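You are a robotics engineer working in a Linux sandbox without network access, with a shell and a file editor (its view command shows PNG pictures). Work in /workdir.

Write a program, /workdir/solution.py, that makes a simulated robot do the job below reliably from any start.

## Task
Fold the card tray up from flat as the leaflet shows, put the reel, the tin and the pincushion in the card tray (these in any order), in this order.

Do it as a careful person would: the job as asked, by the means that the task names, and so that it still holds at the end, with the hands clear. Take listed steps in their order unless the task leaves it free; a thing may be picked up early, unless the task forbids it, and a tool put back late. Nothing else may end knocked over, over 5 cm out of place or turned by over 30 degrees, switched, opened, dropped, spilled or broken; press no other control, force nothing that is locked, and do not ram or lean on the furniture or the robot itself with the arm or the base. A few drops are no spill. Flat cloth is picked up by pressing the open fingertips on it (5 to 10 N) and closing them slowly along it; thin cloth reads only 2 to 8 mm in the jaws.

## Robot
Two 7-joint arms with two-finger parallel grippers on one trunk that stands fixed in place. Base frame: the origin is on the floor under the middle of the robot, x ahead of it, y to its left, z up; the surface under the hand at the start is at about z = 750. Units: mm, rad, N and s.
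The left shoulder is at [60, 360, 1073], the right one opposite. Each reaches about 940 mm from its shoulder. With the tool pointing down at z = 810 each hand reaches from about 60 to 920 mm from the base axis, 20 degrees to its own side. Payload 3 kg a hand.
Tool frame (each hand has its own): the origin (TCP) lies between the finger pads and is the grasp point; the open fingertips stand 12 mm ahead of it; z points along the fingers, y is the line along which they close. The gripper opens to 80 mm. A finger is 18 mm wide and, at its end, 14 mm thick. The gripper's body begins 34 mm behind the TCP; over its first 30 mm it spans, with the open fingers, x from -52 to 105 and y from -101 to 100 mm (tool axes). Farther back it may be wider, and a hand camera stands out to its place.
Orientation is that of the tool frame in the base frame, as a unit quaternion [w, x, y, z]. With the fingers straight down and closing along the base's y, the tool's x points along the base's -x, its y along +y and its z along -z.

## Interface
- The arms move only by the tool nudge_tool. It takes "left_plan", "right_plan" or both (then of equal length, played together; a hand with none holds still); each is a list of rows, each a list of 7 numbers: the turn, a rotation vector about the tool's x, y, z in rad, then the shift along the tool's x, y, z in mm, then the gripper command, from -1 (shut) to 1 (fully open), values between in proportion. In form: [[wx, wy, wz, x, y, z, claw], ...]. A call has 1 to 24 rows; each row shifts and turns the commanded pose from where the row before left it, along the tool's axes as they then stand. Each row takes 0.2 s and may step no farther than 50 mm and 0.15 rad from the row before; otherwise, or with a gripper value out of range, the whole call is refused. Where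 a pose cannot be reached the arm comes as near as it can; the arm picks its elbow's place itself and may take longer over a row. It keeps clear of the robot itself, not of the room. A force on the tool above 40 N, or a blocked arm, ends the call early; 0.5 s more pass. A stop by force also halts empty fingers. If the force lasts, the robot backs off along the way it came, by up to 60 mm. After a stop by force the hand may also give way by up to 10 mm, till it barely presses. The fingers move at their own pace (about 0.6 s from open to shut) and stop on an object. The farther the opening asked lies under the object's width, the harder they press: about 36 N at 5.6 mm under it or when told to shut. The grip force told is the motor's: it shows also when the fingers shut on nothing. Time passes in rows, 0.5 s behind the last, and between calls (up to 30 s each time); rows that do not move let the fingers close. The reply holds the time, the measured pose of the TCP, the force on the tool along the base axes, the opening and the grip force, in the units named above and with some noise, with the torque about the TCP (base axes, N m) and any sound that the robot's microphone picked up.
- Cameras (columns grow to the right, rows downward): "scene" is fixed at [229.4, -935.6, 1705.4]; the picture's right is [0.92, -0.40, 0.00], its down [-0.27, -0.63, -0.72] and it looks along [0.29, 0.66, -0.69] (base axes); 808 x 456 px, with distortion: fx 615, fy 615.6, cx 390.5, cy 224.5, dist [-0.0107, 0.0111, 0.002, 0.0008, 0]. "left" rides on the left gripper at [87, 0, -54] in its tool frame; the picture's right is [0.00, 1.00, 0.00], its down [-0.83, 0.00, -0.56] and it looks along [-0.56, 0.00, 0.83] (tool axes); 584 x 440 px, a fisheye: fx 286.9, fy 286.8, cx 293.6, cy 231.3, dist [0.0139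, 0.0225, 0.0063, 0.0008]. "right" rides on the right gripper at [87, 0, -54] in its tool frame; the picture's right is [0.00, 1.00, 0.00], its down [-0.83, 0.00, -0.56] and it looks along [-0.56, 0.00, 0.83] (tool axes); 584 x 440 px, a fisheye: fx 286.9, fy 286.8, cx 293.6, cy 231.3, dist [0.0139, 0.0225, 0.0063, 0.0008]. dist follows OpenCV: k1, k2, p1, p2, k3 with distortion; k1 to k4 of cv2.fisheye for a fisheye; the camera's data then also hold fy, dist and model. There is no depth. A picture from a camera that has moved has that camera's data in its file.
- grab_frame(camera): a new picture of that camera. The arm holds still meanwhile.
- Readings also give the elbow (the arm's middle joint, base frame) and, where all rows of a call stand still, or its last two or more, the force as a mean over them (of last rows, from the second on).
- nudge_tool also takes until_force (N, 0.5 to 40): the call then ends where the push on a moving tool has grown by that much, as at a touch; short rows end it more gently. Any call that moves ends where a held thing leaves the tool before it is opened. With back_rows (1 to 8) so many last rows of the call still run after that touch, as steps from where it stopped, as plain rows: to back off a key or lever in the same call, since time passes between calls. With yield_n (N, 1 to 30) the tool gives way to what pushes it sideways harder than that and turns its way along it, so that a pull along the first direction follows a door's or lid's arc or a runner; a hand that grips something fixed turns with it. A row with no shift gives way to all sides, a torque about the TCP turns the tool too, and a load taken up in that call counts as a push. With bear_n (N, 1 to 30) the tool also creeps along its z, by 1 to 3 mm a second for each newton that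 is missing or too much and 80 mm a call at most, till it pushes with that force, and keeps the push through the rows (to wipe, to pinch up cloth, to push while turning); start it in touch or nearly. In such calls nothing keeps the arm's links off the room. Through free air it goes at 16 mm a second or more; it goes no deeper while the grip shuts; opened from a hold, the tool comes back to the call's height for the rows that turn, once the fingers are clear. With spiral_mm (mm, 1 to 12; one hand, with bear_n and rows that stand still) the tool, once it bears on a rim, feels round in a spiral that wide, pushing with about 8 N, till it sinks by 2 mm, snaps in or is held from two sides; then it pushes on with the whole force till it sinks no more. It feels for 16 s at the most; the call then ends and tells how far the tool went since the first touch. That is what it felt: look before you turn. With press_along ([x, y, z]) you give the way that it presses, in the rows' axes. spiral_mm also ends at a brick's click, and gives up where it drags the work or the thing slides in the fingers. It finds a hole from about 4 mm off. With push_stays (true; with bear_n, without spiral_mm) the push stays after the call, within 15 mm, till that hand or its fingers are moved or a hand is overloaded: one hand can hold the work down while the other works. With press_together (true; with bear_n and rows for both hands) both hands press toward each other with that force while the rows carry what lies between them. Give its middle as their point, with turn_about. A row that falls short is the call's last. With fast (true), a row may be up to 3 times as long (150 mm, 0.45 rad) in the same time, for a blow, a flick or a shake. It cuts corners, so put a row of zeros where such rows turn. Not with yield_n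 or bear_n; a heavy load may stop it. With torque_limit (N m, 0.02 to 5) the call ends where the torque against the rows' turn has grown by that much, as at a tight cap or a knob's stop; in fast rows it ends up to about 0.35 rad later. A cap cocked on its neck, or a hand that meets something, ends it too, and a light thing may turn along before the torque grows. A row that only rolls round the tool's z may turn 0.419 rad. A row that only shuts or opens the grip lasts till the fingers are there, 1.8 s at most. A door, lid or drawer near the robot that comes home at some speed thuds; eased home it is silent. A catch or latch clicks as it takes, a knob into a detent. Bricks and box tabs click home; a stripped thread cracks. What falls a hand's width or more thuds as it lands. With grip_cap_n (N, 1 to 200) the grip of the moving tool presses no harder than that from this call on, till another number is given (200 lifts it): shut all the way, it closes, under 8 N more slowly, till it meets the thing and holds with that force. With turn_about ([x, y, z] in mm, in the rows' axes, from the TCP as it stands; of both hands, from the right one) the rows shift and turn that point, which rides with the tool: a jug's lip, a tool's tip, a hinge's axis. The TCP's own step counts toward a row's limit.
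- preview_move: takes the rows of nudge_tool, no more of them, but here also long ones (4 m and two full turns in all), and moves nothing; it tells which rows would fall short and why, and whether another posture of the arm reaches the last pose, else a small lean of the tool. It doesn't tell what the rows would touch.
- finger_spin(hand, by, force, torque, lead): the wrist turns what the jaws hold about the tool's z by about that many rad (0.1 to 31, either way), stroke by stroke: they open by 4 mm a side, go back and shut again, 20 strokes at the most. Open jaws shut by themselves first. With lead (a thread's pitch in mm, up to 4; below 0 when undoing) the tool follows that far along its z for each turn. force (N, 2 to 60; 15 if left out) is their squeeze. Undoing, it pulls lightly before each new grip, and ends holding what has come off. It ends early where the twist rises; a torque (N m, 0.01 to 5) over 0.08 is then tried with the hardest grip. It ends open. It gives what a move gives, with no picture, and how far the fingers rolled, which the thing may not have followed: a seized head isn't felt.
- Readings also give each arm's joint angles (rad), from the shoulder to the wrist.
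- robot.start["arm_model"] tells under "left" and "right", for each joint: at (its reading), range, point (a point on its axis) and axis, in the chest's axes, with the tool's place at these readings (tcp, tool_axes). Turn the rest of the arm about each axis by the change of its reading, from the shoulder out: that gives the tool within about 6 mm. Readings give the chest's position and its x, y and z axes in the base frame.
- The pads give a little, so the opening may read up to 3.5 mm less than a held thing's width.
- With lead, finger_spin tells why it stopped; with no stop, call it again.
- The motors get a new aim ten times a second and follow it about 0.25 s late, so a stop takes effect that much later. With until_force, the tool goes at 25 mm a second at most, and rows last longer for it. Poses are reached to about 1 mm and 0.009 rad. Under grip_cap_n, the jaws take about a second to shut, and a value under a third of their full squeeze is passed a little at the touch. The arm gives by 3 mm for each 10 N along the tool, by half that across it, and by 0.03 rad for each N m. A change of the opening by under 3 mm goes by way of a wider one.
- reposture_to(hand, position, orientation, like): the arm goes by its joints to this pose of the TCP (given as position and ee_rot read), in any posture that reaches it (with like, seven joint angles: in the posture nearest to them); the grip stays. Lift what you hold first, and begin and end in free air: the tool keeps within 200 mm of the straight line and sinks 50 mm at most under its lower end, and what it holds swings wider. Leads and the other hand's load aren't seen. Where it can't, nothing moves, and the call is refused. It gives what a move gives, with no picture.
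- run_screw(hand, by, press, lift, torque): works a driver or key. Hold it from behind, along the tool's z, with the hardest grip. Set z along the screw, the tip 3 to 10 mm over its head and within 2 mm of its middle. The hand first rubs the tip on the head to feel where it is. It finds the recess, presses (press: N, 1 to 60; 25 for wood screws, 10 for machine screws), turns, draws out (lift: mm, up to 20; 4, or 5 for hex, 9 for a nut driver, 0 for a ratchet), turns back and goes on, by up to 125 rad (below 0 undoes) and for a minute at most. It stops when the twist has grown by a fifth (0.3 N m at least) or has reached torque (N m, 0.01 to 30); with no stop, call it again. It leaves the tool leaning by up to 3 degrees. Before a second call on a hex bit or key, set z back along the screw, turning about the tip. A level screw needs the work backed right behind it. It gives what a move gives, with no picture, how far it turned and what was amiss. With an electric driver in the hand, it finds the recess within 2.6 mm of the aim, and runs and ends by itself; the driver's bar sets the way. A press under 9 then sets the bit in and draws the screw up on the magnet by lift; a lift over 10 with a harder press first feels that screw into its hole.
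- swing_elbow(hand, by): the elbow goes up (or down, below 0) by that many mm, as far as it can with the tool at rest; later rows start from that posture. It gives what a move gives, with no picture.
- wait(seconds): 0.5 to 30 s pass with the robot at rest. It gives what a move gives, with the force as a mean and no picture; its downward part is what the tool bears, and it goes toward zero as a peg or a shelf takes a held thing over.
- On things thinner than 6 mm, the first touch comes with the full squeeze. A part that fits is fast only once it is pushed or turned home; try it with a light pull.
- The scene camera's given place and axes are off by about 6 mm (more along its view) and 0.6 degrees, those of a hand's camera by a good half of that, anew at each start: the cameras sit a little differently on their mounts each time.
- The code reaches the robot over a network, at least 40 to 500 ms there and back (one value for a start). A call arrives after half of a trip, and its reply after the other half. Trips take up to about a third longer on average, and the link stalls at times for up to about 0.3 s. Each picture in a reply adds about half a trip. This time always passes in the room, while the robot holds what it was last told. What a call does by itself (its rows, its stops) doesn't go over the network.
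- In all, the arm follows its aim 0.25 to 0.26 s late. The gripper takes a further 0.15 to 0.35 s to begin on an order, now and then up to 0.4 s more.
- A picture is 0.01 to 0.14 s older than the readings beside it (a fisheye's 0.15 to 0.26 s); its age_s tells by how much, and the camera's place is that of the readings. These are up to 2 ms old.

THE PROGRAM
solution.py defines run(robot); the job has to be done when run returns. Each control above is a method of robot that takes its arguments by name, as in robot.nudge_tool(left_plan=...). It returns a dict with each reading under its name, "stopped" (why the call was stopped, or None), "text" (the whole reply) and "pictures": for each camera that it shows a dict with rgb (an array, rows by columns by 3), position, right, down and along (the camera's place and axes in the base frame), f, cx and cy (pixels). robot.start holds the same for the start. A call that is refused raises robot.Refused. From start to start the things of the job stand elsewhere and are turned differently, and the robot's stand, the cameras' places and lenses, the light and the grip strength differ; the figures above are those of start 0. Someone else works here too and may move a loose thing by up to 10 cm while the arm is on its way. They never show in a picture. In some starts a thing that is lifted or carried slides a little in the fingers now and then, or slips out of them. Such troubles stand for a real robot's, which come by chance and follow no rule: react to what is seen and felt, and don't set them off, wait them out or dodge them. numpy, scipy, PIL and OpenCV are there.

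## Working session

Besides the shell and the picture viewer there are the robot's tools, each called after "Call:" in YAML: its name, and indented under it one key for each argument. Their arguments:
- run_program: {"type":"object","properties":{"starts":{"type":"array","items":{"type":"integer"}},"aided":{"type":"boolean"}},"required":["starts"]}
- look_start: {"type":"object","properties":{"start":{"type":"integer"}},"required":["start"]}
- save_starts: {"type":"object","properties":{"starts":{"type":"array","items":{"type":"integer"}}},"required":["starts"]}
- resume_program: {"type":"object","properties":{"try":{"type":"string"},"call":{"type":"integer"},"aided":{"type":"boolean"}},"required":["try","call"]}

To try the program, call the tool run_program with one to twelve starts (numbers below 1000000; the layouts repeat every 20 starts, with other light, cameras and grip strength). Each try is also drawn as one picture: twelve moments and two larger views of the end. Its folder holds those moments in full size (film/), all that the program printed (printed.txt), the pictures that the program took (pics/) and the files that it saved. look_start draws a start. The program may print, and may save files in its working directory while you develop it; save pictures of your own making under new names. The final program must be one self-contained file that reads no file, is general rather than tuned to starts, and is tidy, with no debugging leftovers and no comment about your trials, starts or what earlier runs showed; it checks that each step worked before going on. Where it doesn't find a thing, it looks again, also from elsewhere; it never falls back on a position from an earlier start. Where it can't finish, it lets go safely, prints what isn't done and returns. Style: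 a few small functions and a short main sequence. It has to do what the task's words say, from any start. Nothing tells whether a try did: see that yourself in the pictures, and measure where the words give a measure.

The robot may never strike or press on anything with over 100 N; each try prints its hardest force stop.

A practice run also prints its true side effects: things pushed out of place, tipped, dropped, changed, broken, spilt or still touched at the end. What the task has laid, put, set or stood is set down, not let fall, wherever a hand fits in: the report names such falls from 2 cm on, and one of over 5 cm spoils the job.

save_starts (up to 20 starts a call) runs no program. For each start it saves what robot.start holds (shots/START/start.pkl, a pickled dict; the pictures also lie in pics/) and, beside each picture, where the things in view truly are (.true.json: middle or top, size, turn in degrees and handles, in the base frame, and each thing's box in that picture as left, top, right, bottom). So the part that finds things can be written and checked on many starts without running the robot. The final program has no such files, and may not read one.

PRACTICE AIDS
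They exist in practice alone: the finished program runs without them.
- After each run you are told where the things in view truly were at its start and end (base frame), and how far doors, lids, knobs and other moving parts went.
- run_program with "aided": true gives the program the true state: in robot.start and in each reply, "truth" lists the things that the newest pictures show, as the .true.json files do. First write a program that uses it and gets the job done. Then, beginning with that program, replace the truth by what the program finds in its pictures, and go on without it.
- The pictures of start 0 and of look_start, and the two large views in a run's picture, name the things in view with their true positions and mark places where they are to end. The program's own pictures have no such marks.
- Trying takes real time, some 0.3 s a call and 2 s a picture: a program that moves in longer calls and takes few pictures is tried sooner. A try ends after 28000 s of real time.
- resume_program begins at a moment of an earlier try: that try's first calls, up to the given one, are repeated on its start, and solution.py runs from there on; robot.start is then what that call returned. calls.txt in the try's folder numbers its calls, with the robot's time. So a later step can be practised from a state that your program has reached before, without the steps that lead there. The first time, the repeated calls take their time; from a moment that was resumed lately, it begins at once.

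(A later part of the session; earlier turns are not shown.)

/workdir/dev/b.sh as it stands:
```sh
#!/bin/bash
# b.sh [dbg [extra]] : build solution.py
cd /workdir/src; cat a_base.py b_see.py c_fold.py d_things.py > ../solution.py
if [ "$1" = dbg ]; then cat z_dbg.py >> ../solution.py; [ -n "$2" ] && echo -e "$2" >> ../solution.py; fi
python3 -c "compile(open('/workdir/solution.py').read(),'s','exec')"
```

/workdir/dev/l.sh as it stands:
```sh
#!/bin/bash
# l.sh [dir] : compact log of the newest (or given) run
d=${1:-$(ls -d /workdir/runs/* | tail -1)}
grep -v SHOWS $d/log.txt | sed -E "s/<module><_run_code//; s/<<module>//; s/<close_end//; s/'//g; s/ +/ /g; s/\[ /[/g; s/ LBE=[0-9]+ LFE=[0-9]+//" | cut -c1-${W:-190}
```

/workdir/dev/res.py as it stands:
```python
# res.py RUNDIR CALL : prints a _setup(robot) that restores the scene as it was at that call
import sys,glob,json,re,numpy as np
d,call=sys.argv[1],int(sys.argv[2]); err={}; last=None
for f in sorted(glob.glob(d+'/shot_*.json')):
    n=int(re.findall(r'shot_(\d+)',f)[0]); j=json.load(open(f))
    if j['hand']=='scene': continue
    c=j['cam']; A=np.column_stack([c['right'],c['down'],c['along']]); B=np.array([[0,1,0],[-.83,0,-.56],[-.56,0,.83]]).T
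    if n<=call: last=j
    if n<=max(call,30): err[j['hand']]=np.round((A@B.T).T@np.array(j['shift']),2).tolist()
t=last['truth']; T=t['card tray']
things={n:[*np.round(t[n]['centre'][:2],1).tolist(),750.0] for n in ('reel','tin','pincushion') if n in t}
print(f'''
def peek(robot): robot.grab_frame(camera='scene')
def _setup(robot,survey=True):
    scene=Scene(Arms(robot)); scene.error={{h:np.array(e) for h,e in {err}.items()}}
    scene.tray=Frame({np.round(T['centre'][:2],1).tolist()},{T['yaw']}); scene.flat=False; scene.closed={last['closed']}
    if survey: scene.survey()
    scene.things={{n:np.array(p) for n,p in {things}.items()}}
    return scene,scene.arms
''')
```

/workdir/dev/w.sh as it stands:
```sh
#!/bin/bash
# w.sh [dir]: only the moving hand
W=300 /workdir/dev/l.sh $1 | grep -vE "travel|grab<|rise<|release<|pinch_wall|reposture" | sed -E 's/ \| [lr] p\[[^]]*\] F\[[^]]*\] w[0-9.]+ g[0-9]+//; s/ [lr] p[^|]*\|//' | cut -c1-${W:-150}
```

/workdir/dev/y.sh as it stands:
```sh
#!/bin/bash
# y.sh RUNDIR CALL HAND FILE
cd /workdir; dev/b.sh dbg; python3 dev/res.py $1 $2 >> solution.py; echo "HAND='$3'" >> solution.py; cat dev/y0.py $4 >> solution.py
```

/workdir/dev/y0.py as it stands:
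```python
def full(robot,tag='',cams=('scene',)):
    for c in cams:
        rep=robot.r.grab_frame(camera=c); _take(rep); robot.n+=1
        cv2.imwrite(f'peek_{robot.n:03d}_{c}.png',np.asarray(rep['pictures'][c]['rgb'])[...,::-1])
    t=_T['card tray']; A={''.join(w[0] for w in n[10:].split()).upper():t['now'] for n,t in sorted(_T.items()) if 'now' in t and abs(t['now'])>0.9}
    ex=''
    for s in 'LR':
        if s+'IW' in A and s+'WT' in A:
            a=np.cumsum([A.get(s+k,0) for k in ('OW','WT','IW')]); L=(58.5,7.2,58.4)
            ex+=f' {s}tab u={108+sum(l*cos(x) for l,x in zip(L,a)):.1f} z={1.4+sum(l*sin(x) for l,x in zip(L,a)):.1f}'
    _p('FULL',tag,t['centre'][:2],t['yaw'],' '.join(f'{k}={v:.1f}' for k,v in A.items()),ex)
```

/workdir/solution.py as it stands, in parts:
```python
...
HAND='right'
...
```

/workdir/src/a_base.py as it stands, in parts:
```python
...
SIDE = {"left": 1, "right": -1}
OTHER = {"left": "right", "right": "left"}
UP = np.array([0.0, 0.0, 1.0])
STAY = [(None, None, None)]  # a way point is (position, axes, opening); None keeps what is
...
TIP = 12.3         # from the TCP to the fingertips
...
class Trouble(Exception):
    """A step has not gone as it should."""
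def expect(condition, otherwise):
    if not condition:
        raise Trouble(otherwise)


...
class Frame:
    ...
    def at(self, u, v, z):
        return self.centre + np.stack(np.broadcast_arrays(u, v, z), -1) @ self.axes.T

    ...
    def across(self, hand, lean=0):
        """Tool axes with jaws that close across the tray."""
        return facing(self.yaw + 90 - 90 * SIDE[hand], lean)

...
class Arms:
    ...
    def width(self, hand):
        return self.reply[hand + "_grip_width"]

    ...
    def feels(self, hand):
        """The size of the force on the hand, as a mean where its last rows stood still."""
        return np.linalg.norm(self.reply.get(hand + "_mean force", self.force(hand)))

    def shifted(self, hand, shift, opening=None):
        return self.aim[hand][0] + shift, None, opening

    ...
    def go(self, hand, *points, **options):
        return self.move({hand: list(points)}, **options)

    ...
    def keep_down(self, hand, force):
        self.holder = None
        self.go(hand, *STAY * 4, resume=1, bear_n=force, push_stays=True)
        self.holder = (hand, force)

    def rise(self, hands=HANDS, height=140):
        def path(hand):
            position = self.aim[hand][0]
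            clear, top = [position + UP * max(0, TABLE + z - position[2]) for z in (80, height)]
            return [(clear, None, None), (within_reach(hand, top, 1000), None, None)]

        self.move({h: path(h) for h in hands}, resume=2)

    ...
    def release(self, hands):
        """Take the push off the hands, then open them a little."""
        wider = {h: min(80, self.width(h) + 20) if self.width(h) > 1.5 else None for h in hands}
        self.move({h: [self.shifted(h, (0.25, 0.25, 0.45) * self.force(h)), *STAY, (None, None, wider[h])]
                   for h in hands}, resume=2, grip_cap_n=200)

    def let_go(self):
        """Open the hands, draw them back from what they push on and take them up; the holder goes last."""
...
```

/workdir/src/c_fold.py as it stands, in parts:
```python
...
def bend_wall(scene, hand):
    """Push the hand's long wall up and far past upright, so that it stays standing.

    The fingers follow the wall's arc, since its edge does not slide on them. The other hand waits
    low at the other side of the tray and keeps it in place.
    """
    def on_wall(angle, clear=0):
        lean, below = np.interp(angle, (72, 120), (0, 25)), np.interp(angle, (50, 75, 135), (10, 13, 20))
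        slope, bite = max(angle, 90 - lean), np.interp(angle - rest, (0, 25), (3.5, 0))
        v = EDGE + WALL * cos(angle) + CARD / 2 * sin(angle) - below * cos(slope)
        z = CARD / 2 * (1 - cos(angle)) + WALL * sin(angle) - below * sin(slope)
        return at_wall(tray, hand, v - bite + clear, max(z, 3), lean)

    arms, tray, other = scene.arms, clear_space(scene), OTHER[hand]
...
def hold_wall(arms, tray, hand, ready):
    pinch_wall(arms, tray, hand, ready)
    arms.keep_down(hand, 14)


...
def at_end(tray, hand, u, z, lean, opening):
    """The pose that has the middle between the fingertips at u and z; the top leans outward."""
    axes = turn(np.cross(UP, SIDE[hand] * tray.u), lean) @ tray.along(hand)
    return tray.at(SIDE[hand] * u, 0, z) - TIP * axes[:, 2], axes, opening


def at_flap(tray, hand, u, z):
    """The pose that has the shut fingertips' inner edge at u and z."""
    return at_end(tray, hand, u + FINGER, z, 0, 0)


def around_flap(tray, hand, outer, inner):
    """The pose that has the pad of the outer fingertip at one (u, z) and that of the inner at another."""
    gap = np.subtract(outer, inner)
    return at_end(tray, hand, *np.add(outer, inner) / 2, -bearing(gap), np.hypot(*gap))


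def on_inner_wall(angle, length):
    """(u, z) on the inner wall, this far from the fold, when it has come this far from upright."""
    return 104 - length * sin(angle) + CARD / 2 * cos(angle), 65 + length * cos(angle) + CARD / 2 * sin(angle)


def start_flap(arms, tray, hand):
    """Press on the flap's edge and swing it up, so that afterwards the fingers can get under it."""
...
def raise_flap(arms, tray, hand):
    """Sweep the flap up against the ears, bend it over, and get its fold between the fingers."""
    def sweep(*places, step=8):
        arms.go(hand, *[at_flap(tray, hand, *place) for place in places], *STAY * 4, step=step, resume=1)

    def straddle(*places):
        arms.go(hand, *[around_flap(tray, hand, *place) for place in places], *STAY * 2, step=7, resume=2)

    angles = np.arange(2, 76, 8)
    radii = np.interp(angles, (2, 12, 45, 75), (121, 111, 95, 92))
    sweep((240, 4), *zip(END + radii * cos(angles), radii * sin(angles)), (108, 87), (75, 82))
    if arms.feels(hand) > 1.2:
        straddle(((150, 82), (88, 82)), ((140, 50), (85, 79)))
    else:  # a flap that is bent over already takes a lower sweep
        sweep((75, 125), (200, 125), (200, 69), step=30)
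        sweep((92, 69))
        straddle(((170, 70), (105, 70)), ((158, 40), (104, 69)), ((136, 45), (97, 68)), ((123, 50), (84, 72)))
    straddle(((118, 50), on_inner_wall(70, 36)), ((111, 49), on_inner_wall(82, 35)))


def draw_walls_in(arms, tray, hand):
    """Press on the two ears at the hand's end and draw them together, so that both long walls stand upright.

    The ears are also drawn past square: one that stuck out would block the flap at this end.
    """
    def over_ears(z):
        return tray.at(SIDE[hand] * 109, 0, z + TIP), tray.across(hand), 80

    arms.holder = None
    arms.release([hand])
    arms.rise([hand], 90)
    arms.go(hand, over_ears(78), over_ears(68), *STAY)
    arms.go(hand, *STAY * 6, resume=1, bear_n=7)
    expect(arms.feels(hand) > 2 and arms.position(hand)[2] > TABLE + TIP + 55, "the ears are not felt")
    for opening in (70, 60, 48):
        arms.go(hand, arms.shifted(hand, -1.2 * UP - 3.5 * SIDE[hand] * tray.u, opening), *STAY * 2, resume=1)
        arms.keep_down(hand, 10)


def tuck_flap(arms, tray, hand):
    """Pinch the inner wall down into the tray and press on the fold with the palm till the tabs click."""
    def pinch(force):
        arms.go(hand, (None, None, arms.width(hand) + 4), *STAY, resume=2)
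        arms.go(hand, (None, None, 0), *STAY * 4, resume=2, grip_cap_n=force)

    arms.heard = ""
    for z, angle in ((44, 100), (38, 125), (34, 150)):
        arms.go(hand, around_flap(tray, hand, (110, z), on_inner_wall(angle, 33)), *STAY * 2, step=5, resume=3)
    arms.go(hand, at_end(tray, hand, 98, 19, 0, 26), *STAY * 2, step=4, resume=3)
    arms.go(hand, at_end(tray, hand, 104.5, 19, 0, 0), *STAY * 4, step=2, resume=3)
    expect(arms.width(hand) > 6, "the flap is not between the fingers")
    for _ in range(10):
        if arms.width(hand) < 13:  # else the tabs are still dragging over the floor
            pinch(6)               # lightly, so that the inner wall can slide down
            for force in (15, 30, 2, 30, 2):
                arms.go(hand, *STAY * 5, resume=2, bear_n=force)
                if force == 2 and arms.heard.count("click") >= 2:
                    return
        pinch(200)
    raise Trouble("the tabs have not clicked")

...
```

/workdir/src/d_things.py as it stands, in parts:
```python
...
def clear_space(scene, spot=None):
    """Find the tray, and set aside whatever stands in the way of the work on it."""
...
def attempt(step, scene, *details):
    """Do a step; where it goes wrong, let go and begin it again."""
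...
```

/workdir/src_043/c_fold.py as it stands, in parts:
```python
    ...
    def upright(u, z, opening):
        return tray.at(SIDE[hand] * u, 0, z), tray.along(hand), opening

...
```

```bash
cd /workdir && W=200 dev/l.sh; grep -c . runs/066_start6/calls.txt; sed -n '134,139p' runs/066_start6/calls.txt | cut -c1-120
```

```text
aim [0. -92. 56.6] [-0. 78.7 23.5]
FULL 75 [540.0, 43.0] 54.0 BW=85.1 FW=72.2 
{name: card tray, centre: [540.0, 43.0, 753.0], size: [216.0, 133.0, 3.0], yaw: 54.0, tilt: 1, foot_top_z: [750.0, 756.0]}
2 l* p[-0.7 79.2 21.5] F[-0.5 3.4 -1.2] w79.8 g0 | r* p[0. -81.7 56.9] F[0.4 -3.8 0.8] w79.7 g0 
aim [-0. -82.1 56.6]
FULL 85 [541.0, 42.0] 54.0 BW=86.7 FW=74.8 
[541.0, 42.0, 764.0] 11
5 l* p[-0.9 80.4 21.6] F[-0.4 6.1 -0.3] w79.8 g0 | r* p[-0.7 -77.9 55.9] F[0.6 -8.2 1.7] w79.7 g0 
aim [-0. -75.5 54.7]
FULL 95 [538.0, 44.0] 54.0 BW=98.3 FW=66.5 
[538.0, 44.0, 768.0] 14
8 l* p[-0.7 81.7 21.7] F[0.4 10.5 -0.1] w79.8 g0 | r* p[-0.4 -73.2 54.3] F[0.6 -11.4 2.2] w79.6 g0 
aim [-0. -69.2 51.4]
FULL 105 [533.0, 48.0] 54.0 BW=123.2 FW=61.9 LOW=1.2 
[533.0, 48.0, 768.0] 14
11 l* p[-0.6 83.5 21. ] F[-0.9 15.8 0.7] w79.8 g0 | r* p[-0.5 -70.7 51.3] F[-0.6 -17. 3.6] w79.6 g0 
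aim [-0. -63.5 46.9]
FULL 115 [529.0, 51.0] 54.0 BW=135.0 FW=57.8 LBE=-1.5 LOW=1.0 
[529.0, 51.0, 767.0] 14
14 l* p[-0.8 85.8 20.5] F[0.1 19.5 1.3] w79.8 g0 | r* p[-0.5 -69. 46.1] F[-0.8 -23.3 2.6] w79.6 g0 
aim [-0. -58.2 42. ]
FULL 125 [528.0, 52.0] 54.0 BW=136.7 FW=59.0 LBE=-2.9 LOW=1.0 RBE=-2.6 
[528.0, 52.0, 765.0] 12
571
134 245.7 s nudge_tool
135 248.9 s nudge_tool
136 250.9 s nudge_tool
137 254.8 s nudge_tool
138 258.0 s nudge_tool
139 259.5 s nudge_tool
```

```bash
cd /workdir && rm -rf src_066 && cp -r src src_066 && python3 - <<'EOF'
import re
p='src/c_fold.py'; s=open(p).read()
s=s.replace("np.interp(angle, (72, 120), (0, 25))","np.interp(angle, (90, 130), (0, 25))")
s=s.replace('''    The fingers follow the wall's arc, since its edge does not slide on them. The other hand waits
    low at the other side of the tray and keeps it in place.
''','''    The fingers follow the wall's arc and lean only once it is upright: before that its edge would
    ride up them. The other hand waits low at the other side of the tray and keeps it in place.
''')
s=s.replace('''    """Sweep the flap up against the ears, bend it over, and get its fold between the fingers."""''',
'''    """Sweep the flap up against the ears, bend it over, and get its fold between the fingers.

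    Returns whether the flap bears on the fingers, so that they keep the tray in place.
    """''')
s=s.replace('''    if arms.feels(hand) > 1.2:
        straddle(''','''    bears = arms.feels(hand) > 1.2
    if bears:
        straddle(''')
s=s.replace('''on_inner_wall(82, 35)))
''','''on_inner_wall(82, 35)))
    return bears
''')
a=s.index('def draw_walls_in'); 
s=s[:a]+'''def draw_walls_in(arms, tray, hand):
    """Press on the two ears at the hand's end and draw them together, so that both long walls stand upright.

    The jaws then ease off, since walls that lean inward jam the flap at the other end. The ears are
    also drawn past square: one that stuck out would block the flap at this end.
    """
    def over_ears(z):
        return tray.at(SIDE[hand] * 109, 0, z + TIP), tray.across(hand), 80

    arms.holder = None
    arms.release([hand])
    arms.rise([hand], 90)
    arms.go(hand, over_ears(78), over_ears(68), *STAY)
    arms.go(hand, *STAY * 8, resume=1, bear_n=7)
    expect(arms.feels(hand) > 2, "the ears are not felt")
    for opening in (70, 60, 50, 40):
        arms.go(hand, arms.shifted(hand, -UP - 2.6 * SIDE[hand] * tray.u, opening), *STAY * 2, resume=1)
        arms.keep_down(hand, 10)
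    arms.go(hand, (None, None, 46), *STAY * 2, resume=1)
    arms.keep_down(hand, 8)


def tuck_flap(arms, tray, hand):
    """Turn the inner wall down into the tray and pinch it against the ears."""
    for z, angle in ((44, 100), (38, 125), (34, 150)):
        arms.go(hand, around_flap(tray, hand, (110, z), on_inner_wall(angle, 33)), *STAY * 2, step=5, resume=3)
    arms.go(hand, at_end(tray, hand, 98, 19, 0, 26), *STAY * 2, step=4, resume=3)
    arms.go(hand, at_end(tray, hand, 104.5, 19, 0, 0), *STAY * 4, step=2, resume=3)
    expect(arms.width(hand) > 6, "the flap is not between the fingers")


def press_home(arms, hand):
    """Press on the fold with the palm, the jaws just loose on its three layers. Returns whether the tabs click."""
    for opening in (8.5, 7.5, 9.5):
        arms.go(hand, (None, None, arms.width(hand) + 4), *STAY, resume=2)
        arms.go(hand, (None, None, opening), *STAY * 3, resume=2)
        if arms.width(hand) < 13:  # else the tabs are still dragging over the floor
            for force in (15, 30, 2):
                arms.go(hand, *STAY * 5, resume=2, bear_n=force)
        if arms.heard.count("click") >= 2:
            return True
    return False


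def close_end(scene, hand):
    """Roll the flap at the hand's end over the ears and lock it in the floor."""
    arms, tray = scene.arms, clear_space(scene)
    hold_wall(arms, tray, OTHER[hand], at_flap(tray, hand, 237, 125))
    start_flap(arms, tray, hand)
    if raise_flap(arms, tray, hand) and not scene.closed:
        draw_walls_in(arms, tray, OTHER[hand])
    arms.heard = ""
    tuck_flap(arms, tray, hand)
    for _ in range(5):
        if press_home(arms, hand):
            scene.closed.append(hand)
            return arms.let_go()
        if not scene.closed:
            draw_walls_in(arms, tray, OTHER[hand])
    raise Trouble("the tabs have not clicked")
'''
open(p,'w').write(s)
p='src/a_base.py'; s=open(p).read()
s=s.replace("for h in hands}, resume=2, grip_cap_n=200)","for h in hands}, resume=2)")
open(p,'w').write(s)
EOF
cat > dev/y1.py <<'EOF'
def _run0(robot):
    scene,arms=_setup(robot,False); hand=HAND
    scene.table=type('T',(),{'room':lambda s,k,p:np.full(len(np.atleast_2d(p)),200.)})()
    scene.things={}
    attempt(bend_wall,scene,hand)
EOF
dev/y.sh runs/066_start6 129 right dev/y1.py; sed -n '362,367p' runs/066_start5/calls.txt
```

```text
362 603.3 s nudge_tool
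363 605.0 s nudge_tool
364 606.4 s nudge_tool
365 608.6 s nudge_tool
366 609.3 s nudge_tool
367 609.4 s grab_frame
```

Call:
resume_program:
  try: "066_start6"
  call: 129
  aided: true

```text
start 6: the program ran to its end; ended at 274 s after 17 calls; force stops 0; side effects: none; picture: runs/075_start6/film.png
truly, at the start (base frame, mm): card tray middle [565.0, -183.0, 751.0], turned 83.0 degrees; reel middle [411.0, -426.0, 774.0], turned 41.0 degrees; card tray inside top [561.0, -182.0, 753.0], turned 83.0 degrees; tin middle [771.0, -293.0, 764.0], turned 165.0 degrees; pincushion middle [507.0, 211.0, 767.0], turned -177.0 degrees; card tray right inner wall middle [590.0, 17.0, 751.0], turned to 0.0 degrees (shut 90.0, open 0.0); card tray right wall top middle [586.0, -14.0, 751.0], turned to 0.0 degrees (shut 90.0, open 0.0); card tray left inner wall middle [539.0, -383.0, 751.0], turned to 0.0 degrees (shut 90.0, open 0.0); card tray left wall top middle [543.0, -351.0, 751.0], turned to 0.0 degrees (shut 90.0, open 0.0); card tray right outer wall middle [582.0, -47.0, 751.0], turned to 0.0 degrees (shut 90.0, open 0.0); card tray left back ear middle [454.0, -305.0, 751.0], turned to 0.0 degrees (shut 90.0, open 0.0); card tray left outer wall middle [547.0, -319.0, 751.0], turned to 0.0 degrees (shut 90.0, open 0.0); card tray right front ear middle [675.0, -61.0, 751.0], turned to 0.0 degrees (shut 90.0, open 0.0); card tray right back ear middle [488.0, -37.0, 751.0], turned to 0.0 degrees (shut 90.0, open 0.0); leaflet middle [869.0, -8.0, 883.0], turned -96.0 degrees; card tray left front ear middle [641.0, -328.0, 751.0], turned to 0.0 degrees (shut 90.0, open 0.0)
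truly, at the end (base frame, mm): card tray middle [528.0, 54.0, 751.0], turned 54.0 degrees; reel middle [407.0, -532.0, 774.0], turned 41.0 degrees; card tray inside top [525.0, 56.0, 753.0], turned 54.0 degrees; tin middle [771.0, -293.0, 764.0], turned 165.0 degrees; pincushion middle [449.0, 271.0, 767.0], turned -177.0 degrees; card tray front wall middle [588.0, 10.0, 780.0], turned to 74.8 degrees (shut 90.0, open 0.0); card tray back wall middle [469.0, 97.0, 780.0], turned to 76.5 degrees (shut 90.0, open 0.0); card tray left front ear middle [509.0, -99.0, 778.0], turned to -1.2 degrees (shut 90.0, open 0.0); card tray right front ear middle [667.0, 119.0, 778.0], turned to -1.2 degrees (shut 90.0, open 0.0); card tray left back ear middle [389.0, -12.0, 778.0], turned to -0.8 degrees (shut 90.0, open 0.0); card tray right back ear middle [548.0, 206.0, 778.0], turned to -0.8 degrees (shut 90.0, open 0.0); card tray left outer wall middle [447.0, -58.0, 752.0], turned to 0.0 degrees (shut 90.0, open 0.0); card tray right outer wall middle [609.0, 165.0, 752.0], turned to 0.0 degrees (shut 90.0, open 0.0); card tray left wall top middle [428.0, -84.0, 752.0], turned to -0.0 degrees (shut 90.0, open 0.0); card tray right wall top middle [628.0, 191.0, 752.0], turned to 0.0 degrees (shut 90.0, open 0.0); card tray left inner wall middle [409.0, -109.0, 752.0], turned to -0.0 degrees (shut 90.0, open 0.0)
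truly, parts that move: card tray right inner wall turns from 90 (shut) to 0 (open) degrees: 0 at the start, 0 to 0 on the way, 0 at the end; card tray right wall top turns from 90 (shut) to 0 (open) degrees: 0 at the start, 0 to 0 on the way, 0 at the end; card tray left inner wall turns from 90 (shut) to 0 (open) degrees: 0 at the start, 0 to 0 on the way, -0 at the end; card tray left wall top turns from 90 (shut) to 0 (open) degrees: 0 at the start, 0 to 0 on the way, -0 at the end; card tray right outer wall turns from 90 (shut) to 0 (open) degrees: 0 at the start, 0 to 0.2 on the way, 0 at the end; card tray left back ear turns from 90 (shut) to 0 (open) degrees: 0 at the start, -4.9 to 5.4 on the way, -0.8 at the end; card tray left outer wall turns from 90 (shut) to 0 (open) degrees: 0 at the start, 0 to 0.1 on the way, 0 at the end; card tray right front ear turns from 90 (shut) to 0 (open) degrees: 0 at the start, -1.9 to 0 on the way, -1.2 at the end
```

```bash
cd /workdir && W=150 dev/l.sh | sed 's/ w[0-9.]* g[0-9]*//g' | grep -v travel; sed -i 's/attempt(bend_wall,scene,hand)/attempt(close_end,scene,hand); scene.locate_tray()/' dev/y1.py; dev/y.sh runs/066_start5 367 left dev/y1.py
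```

```text
===== bend_wall [right] t 236.9 {}
2 grab<look l* p[-0.3 0.2 199.9] F[-0.1 -0.6 0.5] | r p[-299.4 -171.4 227.5] F[0.7 -0.5 0.8] 
3 LOOK left BW=76 FW=24
 FIT 15 [538.4 43.6] 54.0 0.67 err [-0.9 -1.2] 0.0
 WALL right 23 0.84
 WALL left 75 0.27
5 come_to_walls<bend_wall l* p[-0.5 121.7 79.6] F[1.1 0.5 -0.1] | r* p[1.6 -142.6 83.6] F[0.7 0.1 -0.2] 
6 lower<bend_wall {until_force: 8} l* p[-0.3 118. 36.9] F[0.2 -0.7 -0.4] | r* p[1.1 -140.6 24.4] F[0.2 -0.8 0.2] 
7 bend_wall l* p[-1.1 79.4 28.2] F[0.4 2.7 -1.4] | r* p[-0.3 -128.5 24.7] F[-1.4 -3.7 1. ] 
8 bend_wall l* p[-0.5 79.7 22. ] F[-1.3 4.6 -0.4] | r* p[0. -94.1 56.5] F[1.4 -4.8 0.9] 
9 bend_wall l* p[-0.7 80.9 22.4] F[-1.4 9.2 0.2] | r* p[-0.6 -63. 44.8] F[1.6 -8.7 2.1] 
10 bend_wall l* p[-0.8 81. 22.4] F[-0.5 8.2 0.8] | r* p[-1. -60.2 40.1] F[0.3 -8.6 1.6] 
11 bend_wall l* p[-0.2 79.7 23.2] F[0.9 5.8 0.6] | r* p[-0.1 -53.3 36. ] F[0.5 -5.4 2.1] 
12 bend_wall l* p[-0.2 79.7 23.2] F[0.6 5.3 0.3] | r* p[-0.2 -51.2 34.1] F[-0.5 -5.6 5.3] 
13 bend_wall l* p[0. 119.7 33.2] F[-0.1 -0.3 -0.2] | r* p[0.5 -124.2 45.2] F[0.8 0.2 -0.6] 
14 bend_wall l* p[58.6 142.6 138.5] F[-1. -0.5 -0.7] | r* p[-59.2 -145.8 138.3] F[0.2 -0.7 0.9] 
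16 grab<look l* p[-1.5 0.3 198.8] F[0. 0.1 0. ] | r p[-306. -175.8 228.7] F[0.7 0.9 1. ] 
17 LOOK left BW=76 FW=74 LFE=-1 RFE=-1
 FIT 15 [527.9 51.6] 53.8 0.66 err [-1.9 -1.3] -0.2
 WALL right 76 0.78
```

Call:
resume_program:
  try: "066_start5"
  call: 367
  aided: true

```text
start 5: the program ran to its end; ended at 698 s after 48 calls; force stops 2, the hardest at 42 N; side effects: none; picture: runs/076_start5/film.png
truly, at the start (base frame, mm): card tray middle [618.0, 15.0, 751.0], turned 72.0 degrees; reel middle [593.0, -273.0, 774.0], turned -17.0 degrees; card tray inside top [614.0, 16.0, 753.0], turned 72.0 degrees; tin middle [689.0, -255.0, 764.0], turned -6.0 degrees; pincushion middle [469.0, 142.0, 767.0], turned -175.0 degrees; card tray right back ear middle [569.0, 172.0, 751.0], turned to 0.0 degrees (shut 90.0, open 0.0); card tray back wall middle [526.0, 44.0, 751.0], turned to 0.0 degrees (shut 90.0, open 0.0); card tray right outer wall middle [659.0, 146.0, 751.0], turned to 0.0 degrees (shut 90.0, open 0.0); card tray right wall top middle [669.0, 177.0, 751.0], turned to 0.0 degrees (shut 90.0, open 0.0); card tray right inner wall middle [679.0, 207.0, 751.0], turned to 0.0 degrees (shut 90.0, open 0.0); card tray left inner wall middle [556.0, -177.0, 751.0], turned to 0.0 degrees (shut 90.0, open 0.0); card tray left back ear middle [487.0, -85.0, 751.0], turned to 0.0 degrees (shut 90.0, open 0.0); card tray left wall top middle [566.0, -147.0, 751.0], turned to 0.0 degrees (shut 90.0, open 0.0); card tray right front ear middle [748.0, 114.0, 751.0], turned to 0.0 degrees (shut 90.0, open 0.0); card tray left outer wall middle [576.0, -116.0, 751.0], turned to 0.0 degrees (shut 90.0, open 0.0); card tray front wall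 middle [709.0, -14.0, 751.0], turned to 0.0 degrees (shut 90.0, open 0.0)
truly, at the end (base frame, mm): card tray middle [525.0, 71.0, 751.0], turned 52.0 degrees; reel middle [600.0, -356.0, 774.0], turned -17.0 degrees; card tray inside top [522.0, 73.0, 753.0], turned 52.0 degrees; tin middle [706.0, -341.0, 764.0], turned 13.0 degrees; pincushion middle [465.0, 272.0, 767.0], turned -175.0 degrees; card tray right wall top middle [590.0, 154.0, 810.0], turned to 84.2 degrees (shut 90.0, open 0.0); card tray front wall middle [578.0, 30.0, 781.0], turned to 89.6 degrees (shut 90.0, open 0.0); card tray back wall middle [471.0, 114.0, 781.0], turned to 84.5 degrees (shut 90.0, open 0.0); card tray right inner wall middle [588.0, 151.0, 782.0], turned to 95.0 degrees (shut 90.0, open 0.0); card tray left back ear middle [428.0, 11.0, 782.0], turned to 86.0 degrees (shut 90.0, open 0.0); card tray right outer wall middle [592.0, 156.0, 781.0], turned to 89.5 degrees (shut 90.0, open 0.0); card tray right back ear middle [559.0, 178.0, 782.0], turned to 89.5 degrees (shut 90.0, open 0.0); card tray left front ear middle [487.0, -39.0, 779.0], turned to 79.1 degrees (shut 90.0, open 0.0); card tray left outer wall middle [441.0, -38.0, 752.0], turned to 0.4 degrees (shut 90.0, open 0.0); card tray left wall top middle [421.0, -63.0, 752.0], turned to -0.0 degrees (shut 90.0, open 0.0); card tray left inner wall middle [401.0, -88.0, 752.0], turned to -0.0 degrees (shut 90.0, open 0.0)
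truly, parts that move: card tray right back ear turns from 90 (shut) to 0 (open) degrees: 0 at the start, 0 to 91.7 on the way, 89.5 at the end; card tray back wall turns from 90 (shut) to 0 (open) degrees: 0 at the start, 0 to 92 on the way, 84.5 at the end; card tray right outer wall turns from 90 (shut) to 0 (open) degrees: 0 at the start, 0 to 90.5 on the way, 89.5 at the end; card tray right wall top turns from 90 (shut) to 0 (open) degrees: 0 at the start, 0 to 85.3 on the way, 84.2 at the end; card tray right inner wall turns from 90 (shut) to 0 (open) degrees: 0 at the start, 0 to 122.4 on the way, 95 at the end; card tray left inner wall turns from 90 (shut) to 0 (open) degrees: 0 at the start, 0 to 0 on the way, -0 at the end; card tray left back ear turns from 90 (shut) to 0 (open) degrees: 0 at the start, 0 to 102 on the way, 86 at the end; card tray left wall top turns from 90 (shut) to 0 (open) degrees: 0 at the start, 0 to 0 on the way, -0 at the end
```

```bash
cd /workdir && W=130 dev/w.sh | head -90
```

```text
===== close_end [left] t 609.4 {}
3 LOOK left BW=76 FW=74 RBE=83 RFE=84 RIW=74 ROW=51 RWT=36
 FIT 15 [524.4 69. ] 51.7 0.42 err [-0.4 0.5] -0.3
8 keep_down<hold_wall {bear_n: 14, push_stays: True} r* p[-77.1 -65.9 36.3] F[-5.6 1.7 15.8] w2.8 g28 
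9 start_flap l* p[251.8 2.4 68.3] F[-0.6 -0.7 0.2] w0.0 g22 
10 lower<start_flap {until_force: 8} l* p[249.6 0.2 17.4] F[-0.2 0.5 0.3] w0.0 g21 
11 touch_table<start_flap {until_force: 2} l* p[249.5 0.2 12.3] F[0.6 -0.1 0.5] w0.0 g22 
12 press<start_flap {bear_n: 6} l* p[238.3 0.4 15.2] F[2.4 0.4 4.2] w0.0 g21 
13 press<start_flap {bear_n: 6} l* p[236.2 0. 15.6] F[2.9 0.4 6. ] w0.0 g21 
14 sweep<raise_flap l* p[152.7 -0.3 98.1] F[0.2 0. -0.1] w0.0 g22 
15 sweep<raise_flap l* p[88.5 0.4 94.7] F[-0.1 0. -0.6] w0.0 g21 
16 sweep<raise_flap l* p[213.5 0.1 81.9] F[0.1 -0.1 0.1] w0.0 g22 
17 sweep<raise_flap l* p[106.3 0.3 82.1] F[0.4 -0.7 1.7] w0.0 g22 
18 straddle<raise_flap l* p[110.5 0.5 72.7] F[1.3 0.9 -0.9] w44.9 g0 
19 straddle<raise_flap l* p[97.6 0.2 71.7] F[2.1 0.6 -0.4] w47.8 g0 
20 tuck_flap l* p[96.5 0.3 64.4] F[1.6 -0.4 0.8] w42.8 g1 
21 tuck_flap l* p[97.2 -0.2 57.1] F[-0.3 -0.4 5.6] w35.3 g1 
22 tuck_flap l* p[97.4 -1.5 53.6] F[-7.8 2.1 13.6] w30.2 g26 
23 tuck_flap l* p[98. -2.1 53.2] F[-0.7 -1.1 4. ] w28.8 g10 [stopped in row 5 (left hand): the force on the tool passed its limit 
24 keep_down<tuck_flap {bear_n: 14, push_stays: True} r* p[-74.8 -66.7 35.6] F[-4.8 1.4 14.8] w2.8 g28 
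25 tuck_flap l* p[98.4 -2.8 38.9] F[0.1 -2.1 16.3] w27.5 g6 
26 tuck_flap l* p[106.6 -1.1 33.3] F[3.8 -2.4 4.4] w8.6 g28 
27 press_home l* p[105.6 0.7 30.4] F[2.8 -1.3 3.1] w11.6 g3 
28 press_home l* p[106. 1.3 30.2] F[4.7 0.9 -0.4] w9.6 g4 
29 press_home {bear_n: 15} l* p[106.3 0.3 29.4] F[1.8 4.8 14.4] w9.5 g4 
30 press_home {bear_n: 30} l* p[106.2 -0.3 28.9] F[1.3 10.7 28. ] w10.0 g6 
31 press_home {bear_n: 2} l* p[106.3 -0. 29.1] F[2.7 -0.8 1.1] w9.9 g5 
32 press_home l* p[105. 0.2 29.5] F[0.1 1.8 4.2] w14.0 g0 
33 press_home l* p[106.4 0. 29.6] F[3.5 2.2 5.5] w9.5 g5 
34 press_home {bear_n: 15} l* p[106.3 -0.2 29.2] F[2.1 3.5 13.9] w9.5 g6 
35 press_home {bear_n: 30} l* p[106.4 -0.5 28. ] F[1.1 9. 27.7] w9.6 g7 
36 press_home {bear_n: 2} l* p[106.4 0. 28. ] F[3.7 0.1 2.9] w9.5 g6 
37 press_home l* p[106.2 0.3 28.9] F[0.1 -0. 0.8] w13.7 g0 
38 press_home l* p[106.2 0.3 28.9] F[0.4 0.3 3.4] w10.0 g1 
39 press_home {bear_n: 15} l* p[106.8 -0.4 28. ] F[-1. 5.2 13.1] w9.7 g2 
40 press_home {bear_n: 30} l* p[106.8 -0.7 27. ] F[-1.6 8.9 28.6] w9.9 g2 [heard: click, click]
41 press_home {bear_n: 2} l* p[106.8 -0.2 27.2] F[1.5 -2.8 2.1] w9.9 g2 
48 LOOK left BW=84 FW=89 RBE=89 RFE=89 RIW=95 ROW=89 RWT=84
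 FIT 15 [522.3 73. ] 52.6 0.64 err [-0.1 3.4] 0.6
```

```bash
cd /workdir && python3 - <<'EOF'
p='src/c_fold.py'; s=open(p).read()
s=s.replace('''        lean, below = np.interp(angle, (90, 130), (0, 25)), np.interp(angle, (50, 75, 135), (10, 13, 20))
''','''        lean = np.interp(angle, (45, 70, 92, 135), (0, -10, -10, 25))
        below = np.interp(angle, (50, 75, 135), (10, 13, 20))
''')
s=s.replace('''    The fingers follow the wall's arc and lean only once it is upright: before that its edge would
    ride up them. The other hand waits low at the other side of the tray and keeps it in place.
''','''    The fingers follow the wall's arc, at first leaning over it so that its edge cannot ride up them.
    The other hand waits low at the other side of the tray and keeps it in place.
''')
s=s.replace('''    """Sweep the flap up against the ears, bend it over, and get its fold between the fingers.

    Returns whether the flap bears on the fingers, so that they keep the tray in place.
    """''','''    """Sweep the flap up against the ears, bend it over, and get its fold between the fingers."""''')
a=s.index("    bears = arms.feels(hand) > 1.2"); b=s.index("def draw_walls_in")
s=s[:a]+'''    astride = ((118, 50), on_inner_wall(70, 36)), ((111, 49), on_inner_wall(82, 35))
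    if arms.feels(hand) > 1.2:
        straddle(((150, 82), (88, 82)), ((140, 50), (85, 79)))
        straddle(*astride)
    else:  # a flap that is bent over already takes a lower sweep, and bears on the fingers only later
        sweep((75, 125), (200, 125), (200, 69), step=30)
        sweep((92, 69))
        straddle(((170, 70), (105, 70)), ((158, 40), (104, 69)), ((136, 45), (97, 68)), ((123, 50), (84, 72)))
        straddle(*astride, ((110, 44), on_inner_wall(100, 33)), ((110, 38), on_inner_wall(122, 33)))


'''+s[b:]
s=s.replace('''    if raise_flap(arms, tray, hand) and not scene.closed:
''','''    raise_flap(arms, tray, hand)
    if not scene.closed:
''')
s=s.replace("for opening in (8.5, 7.5, 9.5):","for opening in (9.2, 8.0, 9.8):")
open(p,'w').write(s)
EOF
dev/y.sh runs/066_start5 367 left dev/y1.py
```

```text
(no output)
```

Call:
resume_program:
  try: "066_start5"
  call: 367
  aided: true

```text
start 5: the program ran to its end; ended at 704 s after 55 calls; force stops 0; side effects: none; picture: runs/077_start5/film.png
truly, at the start (base frame, mm): card tray middle [618.0, 15.0, 751.0], turned 72.0 degrees; reel middle [593.0, -273.0, 774.0], turned -17.0 degrees; card tray inside top [614.0, 16.0, 753.0], turned 72.0 degrees; tin middle [689.0, -255.0, 764.0], turned -6.0 degrees; pincushion middle [469.0, 142.0, 767.0], turned -175.0 degrees; card tray right back ear middle [569.0, 172.0, 751.0], turned to 0.0 degrees (shut 90.0, open 0.0); card tray back wall middle [526.0, 44.0, 751.0], turned to 0.0 degrees (shut 90.0, open 0.0); card tray right outer wall middle [659.0, 146.0, 751.0], turned to 0.0 degrees (shut 90.0, open 0.0); card tray right wall top middle [669.0, 177.0, 751.0], turned to 0.0 degrees (shut 90.0, open 0.0);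 card tray right inner wall middle [679.0, 207.0, 751.0], turned to 0.0 degrees (shut 90.0, open 0.0); card tray left inner wall middle [556.0, -177.0, 751.0], turned to 0.0 degrees (shut 90.0, open 0.0); card tray left back ear middle [487.0, -85.0, 751.0], turned to 0.0 degrees (shut 90.0, open 0.0); card tray left wall top middle [566.0, -147.0, 751.0], turned to 0.0 degrees (shut 90.0, open 0.0); card tray right front ear middle [748.0, 114.0, 751.0], turned to 0.0 degrees (shut 90.0, open 0.0); card tray left outer wall middle [576.0, -116.0, 751.0], turned to 0.0 degrees (shut 90.0, open 0.0); card tray front wall middle [709.0, -14.0, 751.0], turned to 0.0 degrees (shut 90.0, open 0.0)
truly, at the end (base frame, mm): card tray middle [515.0, 71.0, 751.0], turned 49.0 degrees; reel middle [600.0, -356.0, 774.0], turned -17.0 degrees; card tray inside top [512.0, 73.0, 753.0], turned 49.0 degrees; tin middle [706.0, -341.0, 764.0], turned 13.0 degrees; pincushion middle [465.0, 272.0, 767.0], turned -175.0 degrees; card tray right wall top middle [584.0, 150.0, 810.0], turned to 79.0 degrees (shut 90.0, open 0.0); card tray front wall middle [567.0, 26.0, 781.0], turned to 86.9 degrees (shut 90.0, open 0.0); card tray back wall middle [463.0, 116.0, 781.0], turned to 84.3 degrees (shut 90.0, open 0.0); card tray right inner wall middle [581.0, 147.0, 782.0], turned to 100.2 degrees (shut 90.0, open 0.0); card tray right outer wall middle [586.0, 153.0, 781.0], turned to 89.6 degrees (shut 90.0, open 0.0); card tray right back ear middle [554.0, 176.0, 782.0], turned to 89.5 degrees (shut 90.0, open 0.0); card tray left front ear middle [473.0, -38.0, 781.0], turned to 79.7 degrees (shut 90.0, open 0.0); card tray left back ear middle [415.0, 15.0, 782.0], turned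 to 86.3 degrees (shut 90.0, open 0.0); card tray left outer wall middle [425.0, -34.0, 752.0], turned to 0.5 degrees (shut 90.0, open 0.0); card tray left wall top middle [404.0, -58.0, 752.0], turned to -0.0 degrees (shut 90.0, open 0.0); card tray left inner wall middle [384.0, -82.0, 752.0], turned to -0.0 degrees (shut 90.0, open 0.0)
truly, parts that move: card tray right back ear turns from 90 (shut) to 0 (open) degrees: 0 at the start, 0 to 92.7 on the way, 89.5 at the end; card tray back wall turns from 90 (shut) to 0 (open) degrees: 0 at the start, 0 to 86.1 on the way, 84.3 at the end; card tray right outer wall turns from 90 (shut) to 0 (open) degrees: 0 at the start, 0 to 90.5 on the way, 89.6 at the end; card tray right wall top turns from 90 (shut) to 0 (open) degrees: 0 at the start, 0 to 80.3 on the way, 79 at the end; card tray right inner wall turns from 90 (shut) to 0 (open) degrees: 0 at the start, 0 to 121.3 on the way, 100.2 at the end; card tray left inner wall turns from 90 (shut) to 0 (open) degrees: 0 at the start, 0 to 0 on the way, -0 at the end; card tray left back ear turns from 90 (shut) to 0 (open) degrees: 0 at the start, 0 to 103.6 on the way, 86.3 at the end; card tray left wall top turns from 90 (shut) to 0 (open) degrees: 0 at the start, 0 to 0 on the way, -0 at the end
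```

```bash
cd /workdir && W=130 dev/w.sh | tail -n +14 | head -60;  sed -i 's/attempt(close_end,scene,hand); scene.locate_tray()/attempt(bend_wall,scene,hand)/' dev/y1.py; dev/y.sh runs/066_start6 129 right dev/y1.py
```

```text
18 straddle<raise_flap l* p[109.7 0.1 72.4] F[1.7 1.1 -1. ] w45.0 g1 
19 straddle<raise_flap l* p[97. -1. 57.3] F[1.4 -0. 3.5] w36.7 g0 
22 draw_walls_in r* p[-109.8 0.3 80.9] F[-1.6 0.4 -0.8] w79.8 g0 
23 draw_walls_in {bear_n: 7} r* p[-109.1 0.2 73.9] F[-0.4 0.8 6.5] w79.5 g0 
24 draw_walls_in r* p[-106.7 -0.1 72.5] F[-1.1 0.9 7.1] w68.8 g0 
25 keep_down<draw_walls_in {bear_n: 10, push_stays: True} r* p[-106. -0.3 72.3] F[-0.7 1.6 9.1] w68.7 g0 
26 draw_walls_in r* p[-103.4 -0. 70.9] F[-0.9 1.5 7.6] w59.4 g0 
27 keep_down<draw_walls_in {bear_n: 10, push_stays: True} r* p[-102.9 -0.1 70.8] F[-0.6 1.4 10.3] w59.3 g0 
28 draw_walls_in r* p[-100.9 -0.1 69.1] F[-1.2 1.1 8.4] w49.7 g0 
29 keep_down<draw_walls_in {bear_n: 10, push_stays: True} r* p[-100.3 -0.1 69. ] F[-1.4 1.9 8.3] w49.6 g0 
30 draw_walls_in r* p[-98.1 -0.6 67.3] F[-1. 0.9 6.9] w39.6 g0 
31 keep_down<draw_walls_in {bear_n: 10, push_stays: True} r* p[-97.7 -0.5 67. ] F[0.9 0.3 9. ] w39.0 g0 
32 draw_walls_in r* p[-97.4 -0.4 68.5] F[-1.1 2.2 13.6] w45.2 g0 
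33 keep_down<draw_walls_in {bear_n: 8, push_stays: True} r* p[-97.9 -0.5 69. ] F[1.3 -0.1 6.9] w45.3 g0 
34 tuck_flap l* p[95.5 -0.1 62.9] F[1.2 0.6 -1. ] w42.4 g0 
35 tuck_flap l* p[95.7 0.3 55.3] F[1. -0.4 0.3] w34.1 g1 
36 tuck_flap l* p[98.9 0.4 48.2] F[-1. 0.3 -0.3] w23.9 g1 
37 tuck_flap l* p[97.1 0.3 32.2] F[-1. 0.3 -0.2] w26.1 g0 
38 tuck_flap l* p[102. 0.2 30.6] F[-4.3 -0.1 -0.9] w8.8 g27 
39 press_home l* p[101.5 0.3 30.3] F[-1.9 0.5 0. ] w12.8 g1 
40 press_home l* p[101.6 0.3 30.3] F[0.3 -0.5 -0.3] w10.2 g3 
41 press_home {bear_n: 15} l* p[101.7 -0.3 29.5] F[-2.6 6.3 13. ] w10.1 g3 
42 press_home {bear_n: 30} l* p[101.9 -0.8 28.6] F[-4. 9. 29.4] w10.5 g3 
43 press_home {bear_n: 2} l* p[102.1 -0.3 28.8] F[0.3 -1.3 2.8] w10.0 g2 
44 press_home l* p[102.1 -0.2 29.2] F[-0.3 0.4 5.1] w14.3 g0 
45 press_home l* p[102.2 -0.2 29.2] F[0.1 0.1 5. ] w9.4 g4 
46 press_home {bear_n: 15} l* p[102.2 -0.4 28.9] F[-0.9 2.2 13.6] w9.4 g3 
47 press_home {bear_n: 30} l* p[102.2 -0.4 27.4] F[-2.4 9.9 28.8] w9.3 g4 [heard: click, click]
48 press_home {bear_n: 2} l* p[102.1 0.1 27.9] F[0. 0.6 0.1] w9.3 g4 
55 LOOK left BW=84 FW=86 RBE=89 RFE=89 RIW=100 ROW=89 RWT=79
 FIT 15 [512.9 72.4] 49.6 0.67 err [-0.2 2.5] 0.6
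```

Call:
resume_program:
  try: "066_start6"
  call: 129
  aided: true

```text
start 6: the program ran to its end; ended at 273 s after 17 calls; force stops 0; side effects: none; picture: runs/078_start6/film.png
truly, at the start (base frame, mm): card tray middle [565.0, -183.0, 751.0], turned 83.0 degrees; reel middle [411.0, -426.0, 774.0], turned 41.0 degrees; card tray inside top [561.0, -182.0, 753.0], turned 83.0 degrees; tin middle [771.0, -293.0, 764.0], turned 165.0 degrees; pincushion middle [507.0, 211.0, 767.0], turned -177.0 degrees; card tray right inner wall middle [590.0, 17.0, 751.0], turned to 0.0 degrees (shut 90.0, open 0.0); card tray right wall top middle [586.0, -14.0, 751.0], turned to 0.0 degrees (shut 90.0, open 0.0); card tray left inner wall middle [539.0, -383.0, 751.0], turned to 0.0 degrees (shut 90.0, open 0.0); card tray left wall top middle [543.0, -351.0, 751.0], turned to 0.0 degrees (shut 90.0, open 0.0); card tray right outer wall middle [582.0, -47.0, 751.0], turned to 0.0 degrees (shut 90.0, open 0.0); card tray left back ear middle [454.0, -305.0, 751.0], turned to 0.0 degrees (shut 90.0, open 0.0); card tray left outer wall middle [547.0, -319.0, 751.0], turned to 0.0 degrees (shut 90.0, open 0.0); card tray right front ear middle [675.0, -61.0, 751.0], turned to 0.0 degrees (shut 90.0, open 0.0); card tray right back ear middle [488.0, -37.0, 751.0], turned to 0.0 degrees (shut 90.0, open 0.0); leaflet middle [869.0, -8.0, 883.0], turned -96.0 degrees; card tray left front ear middle [641.0, -328.0, 751.0], turned to 0.0 degrees (shut 90.0, open 0.0)
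truly, at the end (base frame, mm): card tray middle [528.0, 53.0, 751.0], turned 54.0 degrees; reel middle [407.0, -532.0, 774.0], turned 41.0 degrees; card tray inside top [525.0, 55.0, 753.0], turned 54.0 degrees; tin middle [771.0, -293.0, 764.0], turned 165.0 degrees; pincushion middle [449.0, 271.0, 767.0], turned -177.0 degrees; card tray front wall middle [588.0, 9.0, 780.0], turned to 76.5 degrees (shut 90.0, open 0.0); card tray back wall middle [469.0, 96.0, 780.0], turned to 76.5 degrees (shut 90.0, open 0.0); card tray left front ear middle [509.0, -100.0, 778.0], turned to -1.1 degrees (shut 90.0, open 0.0); card tray right front ear middle [667.0, 118.0, 778.0], turned to -1.1 degrees (shut 90.0, open 0.0); card tray left back ear middle [390.0, -13.0, 778.0], turned to -0.8 degrees (shut 90.0, open 0.0); card tray right back ear middle [548.0, 205.0, 778.0], turned to -0.8 degrees (shut 90.0, open 0.0); card tray left outer wall middle [447.0, -59.0, 752.0], turned to 0.0 degrees (shut 90.0, open 0.0); card tray right outer wall middle [609.0, 164.0, 752.0], turned to 0.0 degrees (shut 90.0, open 0.0); card tray left wall top middle [428.0, -85.0, 752.0], turned to 0.0 degrees (shut 90.0, open 0.0); card tray right wall top middle [628.0, 190.0, 752.0], turned to 0.0 degrees (shut 90.0, open 0.0); card tray left inner wall middle [410.0, -111.0, 752.0], turned to -0.0 degrees (shut 90.0, open 0.0)
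truly, parts that move: card tray right inner wall turns from 90 (shut) to 0 (open) degrees: 0 at the start, 0 to 0 on the way, 0 at the end; card tray right wall top turns from 90 (shut) to 0 (open) degrees: 0 at the start, 0 to 0 on the way, 0 at the end; card tray left inner wall turns from 90 (shut) to 0 (open) degrees: 0 at the start, 0 to 0 on the way, -0 at the end; card tray left wall top turns from 90 (shut) to 0 (open) degrees: 0 at the start, 0 to 0 on the way, 0 at the end; card tray right outer wall turns from 90 (shut) to 0 (open) degrees: 0 at the start, 0 to 0.1 on the way, 0 at the end; card tray left back ear turns from 90 (shut) to 0 (open) degrees: 0 at the start, -0.8 to 0 on the way, -0.8 at the end; card tray left outer wall turns from 90 (shut) to 0 (open) degrees: 0 at the start, 0 to 0.2 on the way, 0 at the end; card tray right front ear turns from 90 (shut) to 0 (open) degrees: 0 at the start, -4.2 to 0 on the way, -1.1 at the end
```

```bash
cd /workdir && W=150 dev/l.sh | sed 's/ w[0-9.]* g[0-9]*//g' | grep -v travel
```

```text
===== bend_wall [right] t 236.9 {}
2 grab<look l* p[0.7 0.2 199.7] F[0.4 -0.6 0.7] | r p[-299.4 -171.5 227.5] F[0.5 0.2 -0.2] 
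3 LOOK left BW=76 FW=24
 FIT 15 [538.6 43.6] 54.1 0.67 err [-0.8 -1.3] 0.1
 WALL right 24 0.82
 WALL left 75 0.27
5 come_to_walls<bend_wall l* p[0.7 121.7 79.4] F[-0.6 1. -0.2] | r* p[0.9 -142.7 83.5] F[0.5 0.3 -0.2] 
6 lower<bend_wall {until_force: 8} l* p[0.3 117.5 37.9] F[0.2 -0.7 -0.4] | r* p[0.6 -139.7 25.4] F[0.2 -0.8 0.2] 
7 bend_wall l* p[-1.7 80.3 27.9] F[0.4 2.7 -1.3] | r* p[-0.8 -128.6 26.3] F[0.3 -4. 0.9] 
8 bend_wall l* p[-1. 80.2 22.1] F[-1.2 5.4 -0.9] | r* p[-0.5 -94.9 59.2] F[-1.2 -4.1 1.1] 
9 bend_wall l* p[-0.5 79.9 22.8] F[-0.2 4.5 0.2] | r* p[-0.5 -60.4 45.9] F[-0.4 -3.9 2.5] 
10 bend_wall l* p[-0.4 79.8 22.8] F[0.5 3.6 0.8] | r* p[-0.2 -56.2 40.3] F[-0.9 -2.4 4.7] 
11 bend_wall l* p[-0.5 79.8 22.8] F[-0.2 4. -0.4] | r* p[0. -53.1 37.1] F[-1. -2.9 4.4] 
12 bend_wall l* p[-0.5 79.8 22.8] F[-0.5 3.8 0. ] | r* p[-0.1 -51.3 35.3] F[-2.6 -3.4 8.1] 
13 bend_wall l* p[-0. 120.9 32.4] F[0.1 -0.2 -0.1] | r* p[-1.1 -124.4 45.5] F[0.6 0.2 -0.7] 
14 bend_wall l* p[58.3 143.8 137.6] F[-0.5 0.4 0.3] | r* p[-60.3 -146.3 138.4] F[-0.4 -0.2 -0.8] 
16 grab<look l* p[-1.5 1.9 198.2] F[0.3 0.1 0.4] | r p[-306.3 -175.2 229. ] F[0.6 -0.7 -0.5] 
17 LOOK left BW=76 FW=76 LFE=-1 RFE=-1
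 FIT 15 [528.3 50.4] 53.8 0.67 err [-1.9 -1.8] -0.2
 WALL right 78 0.75
```

```bash
cd /workdir && dev/b.sh dbg
```

```text
(no output)
```

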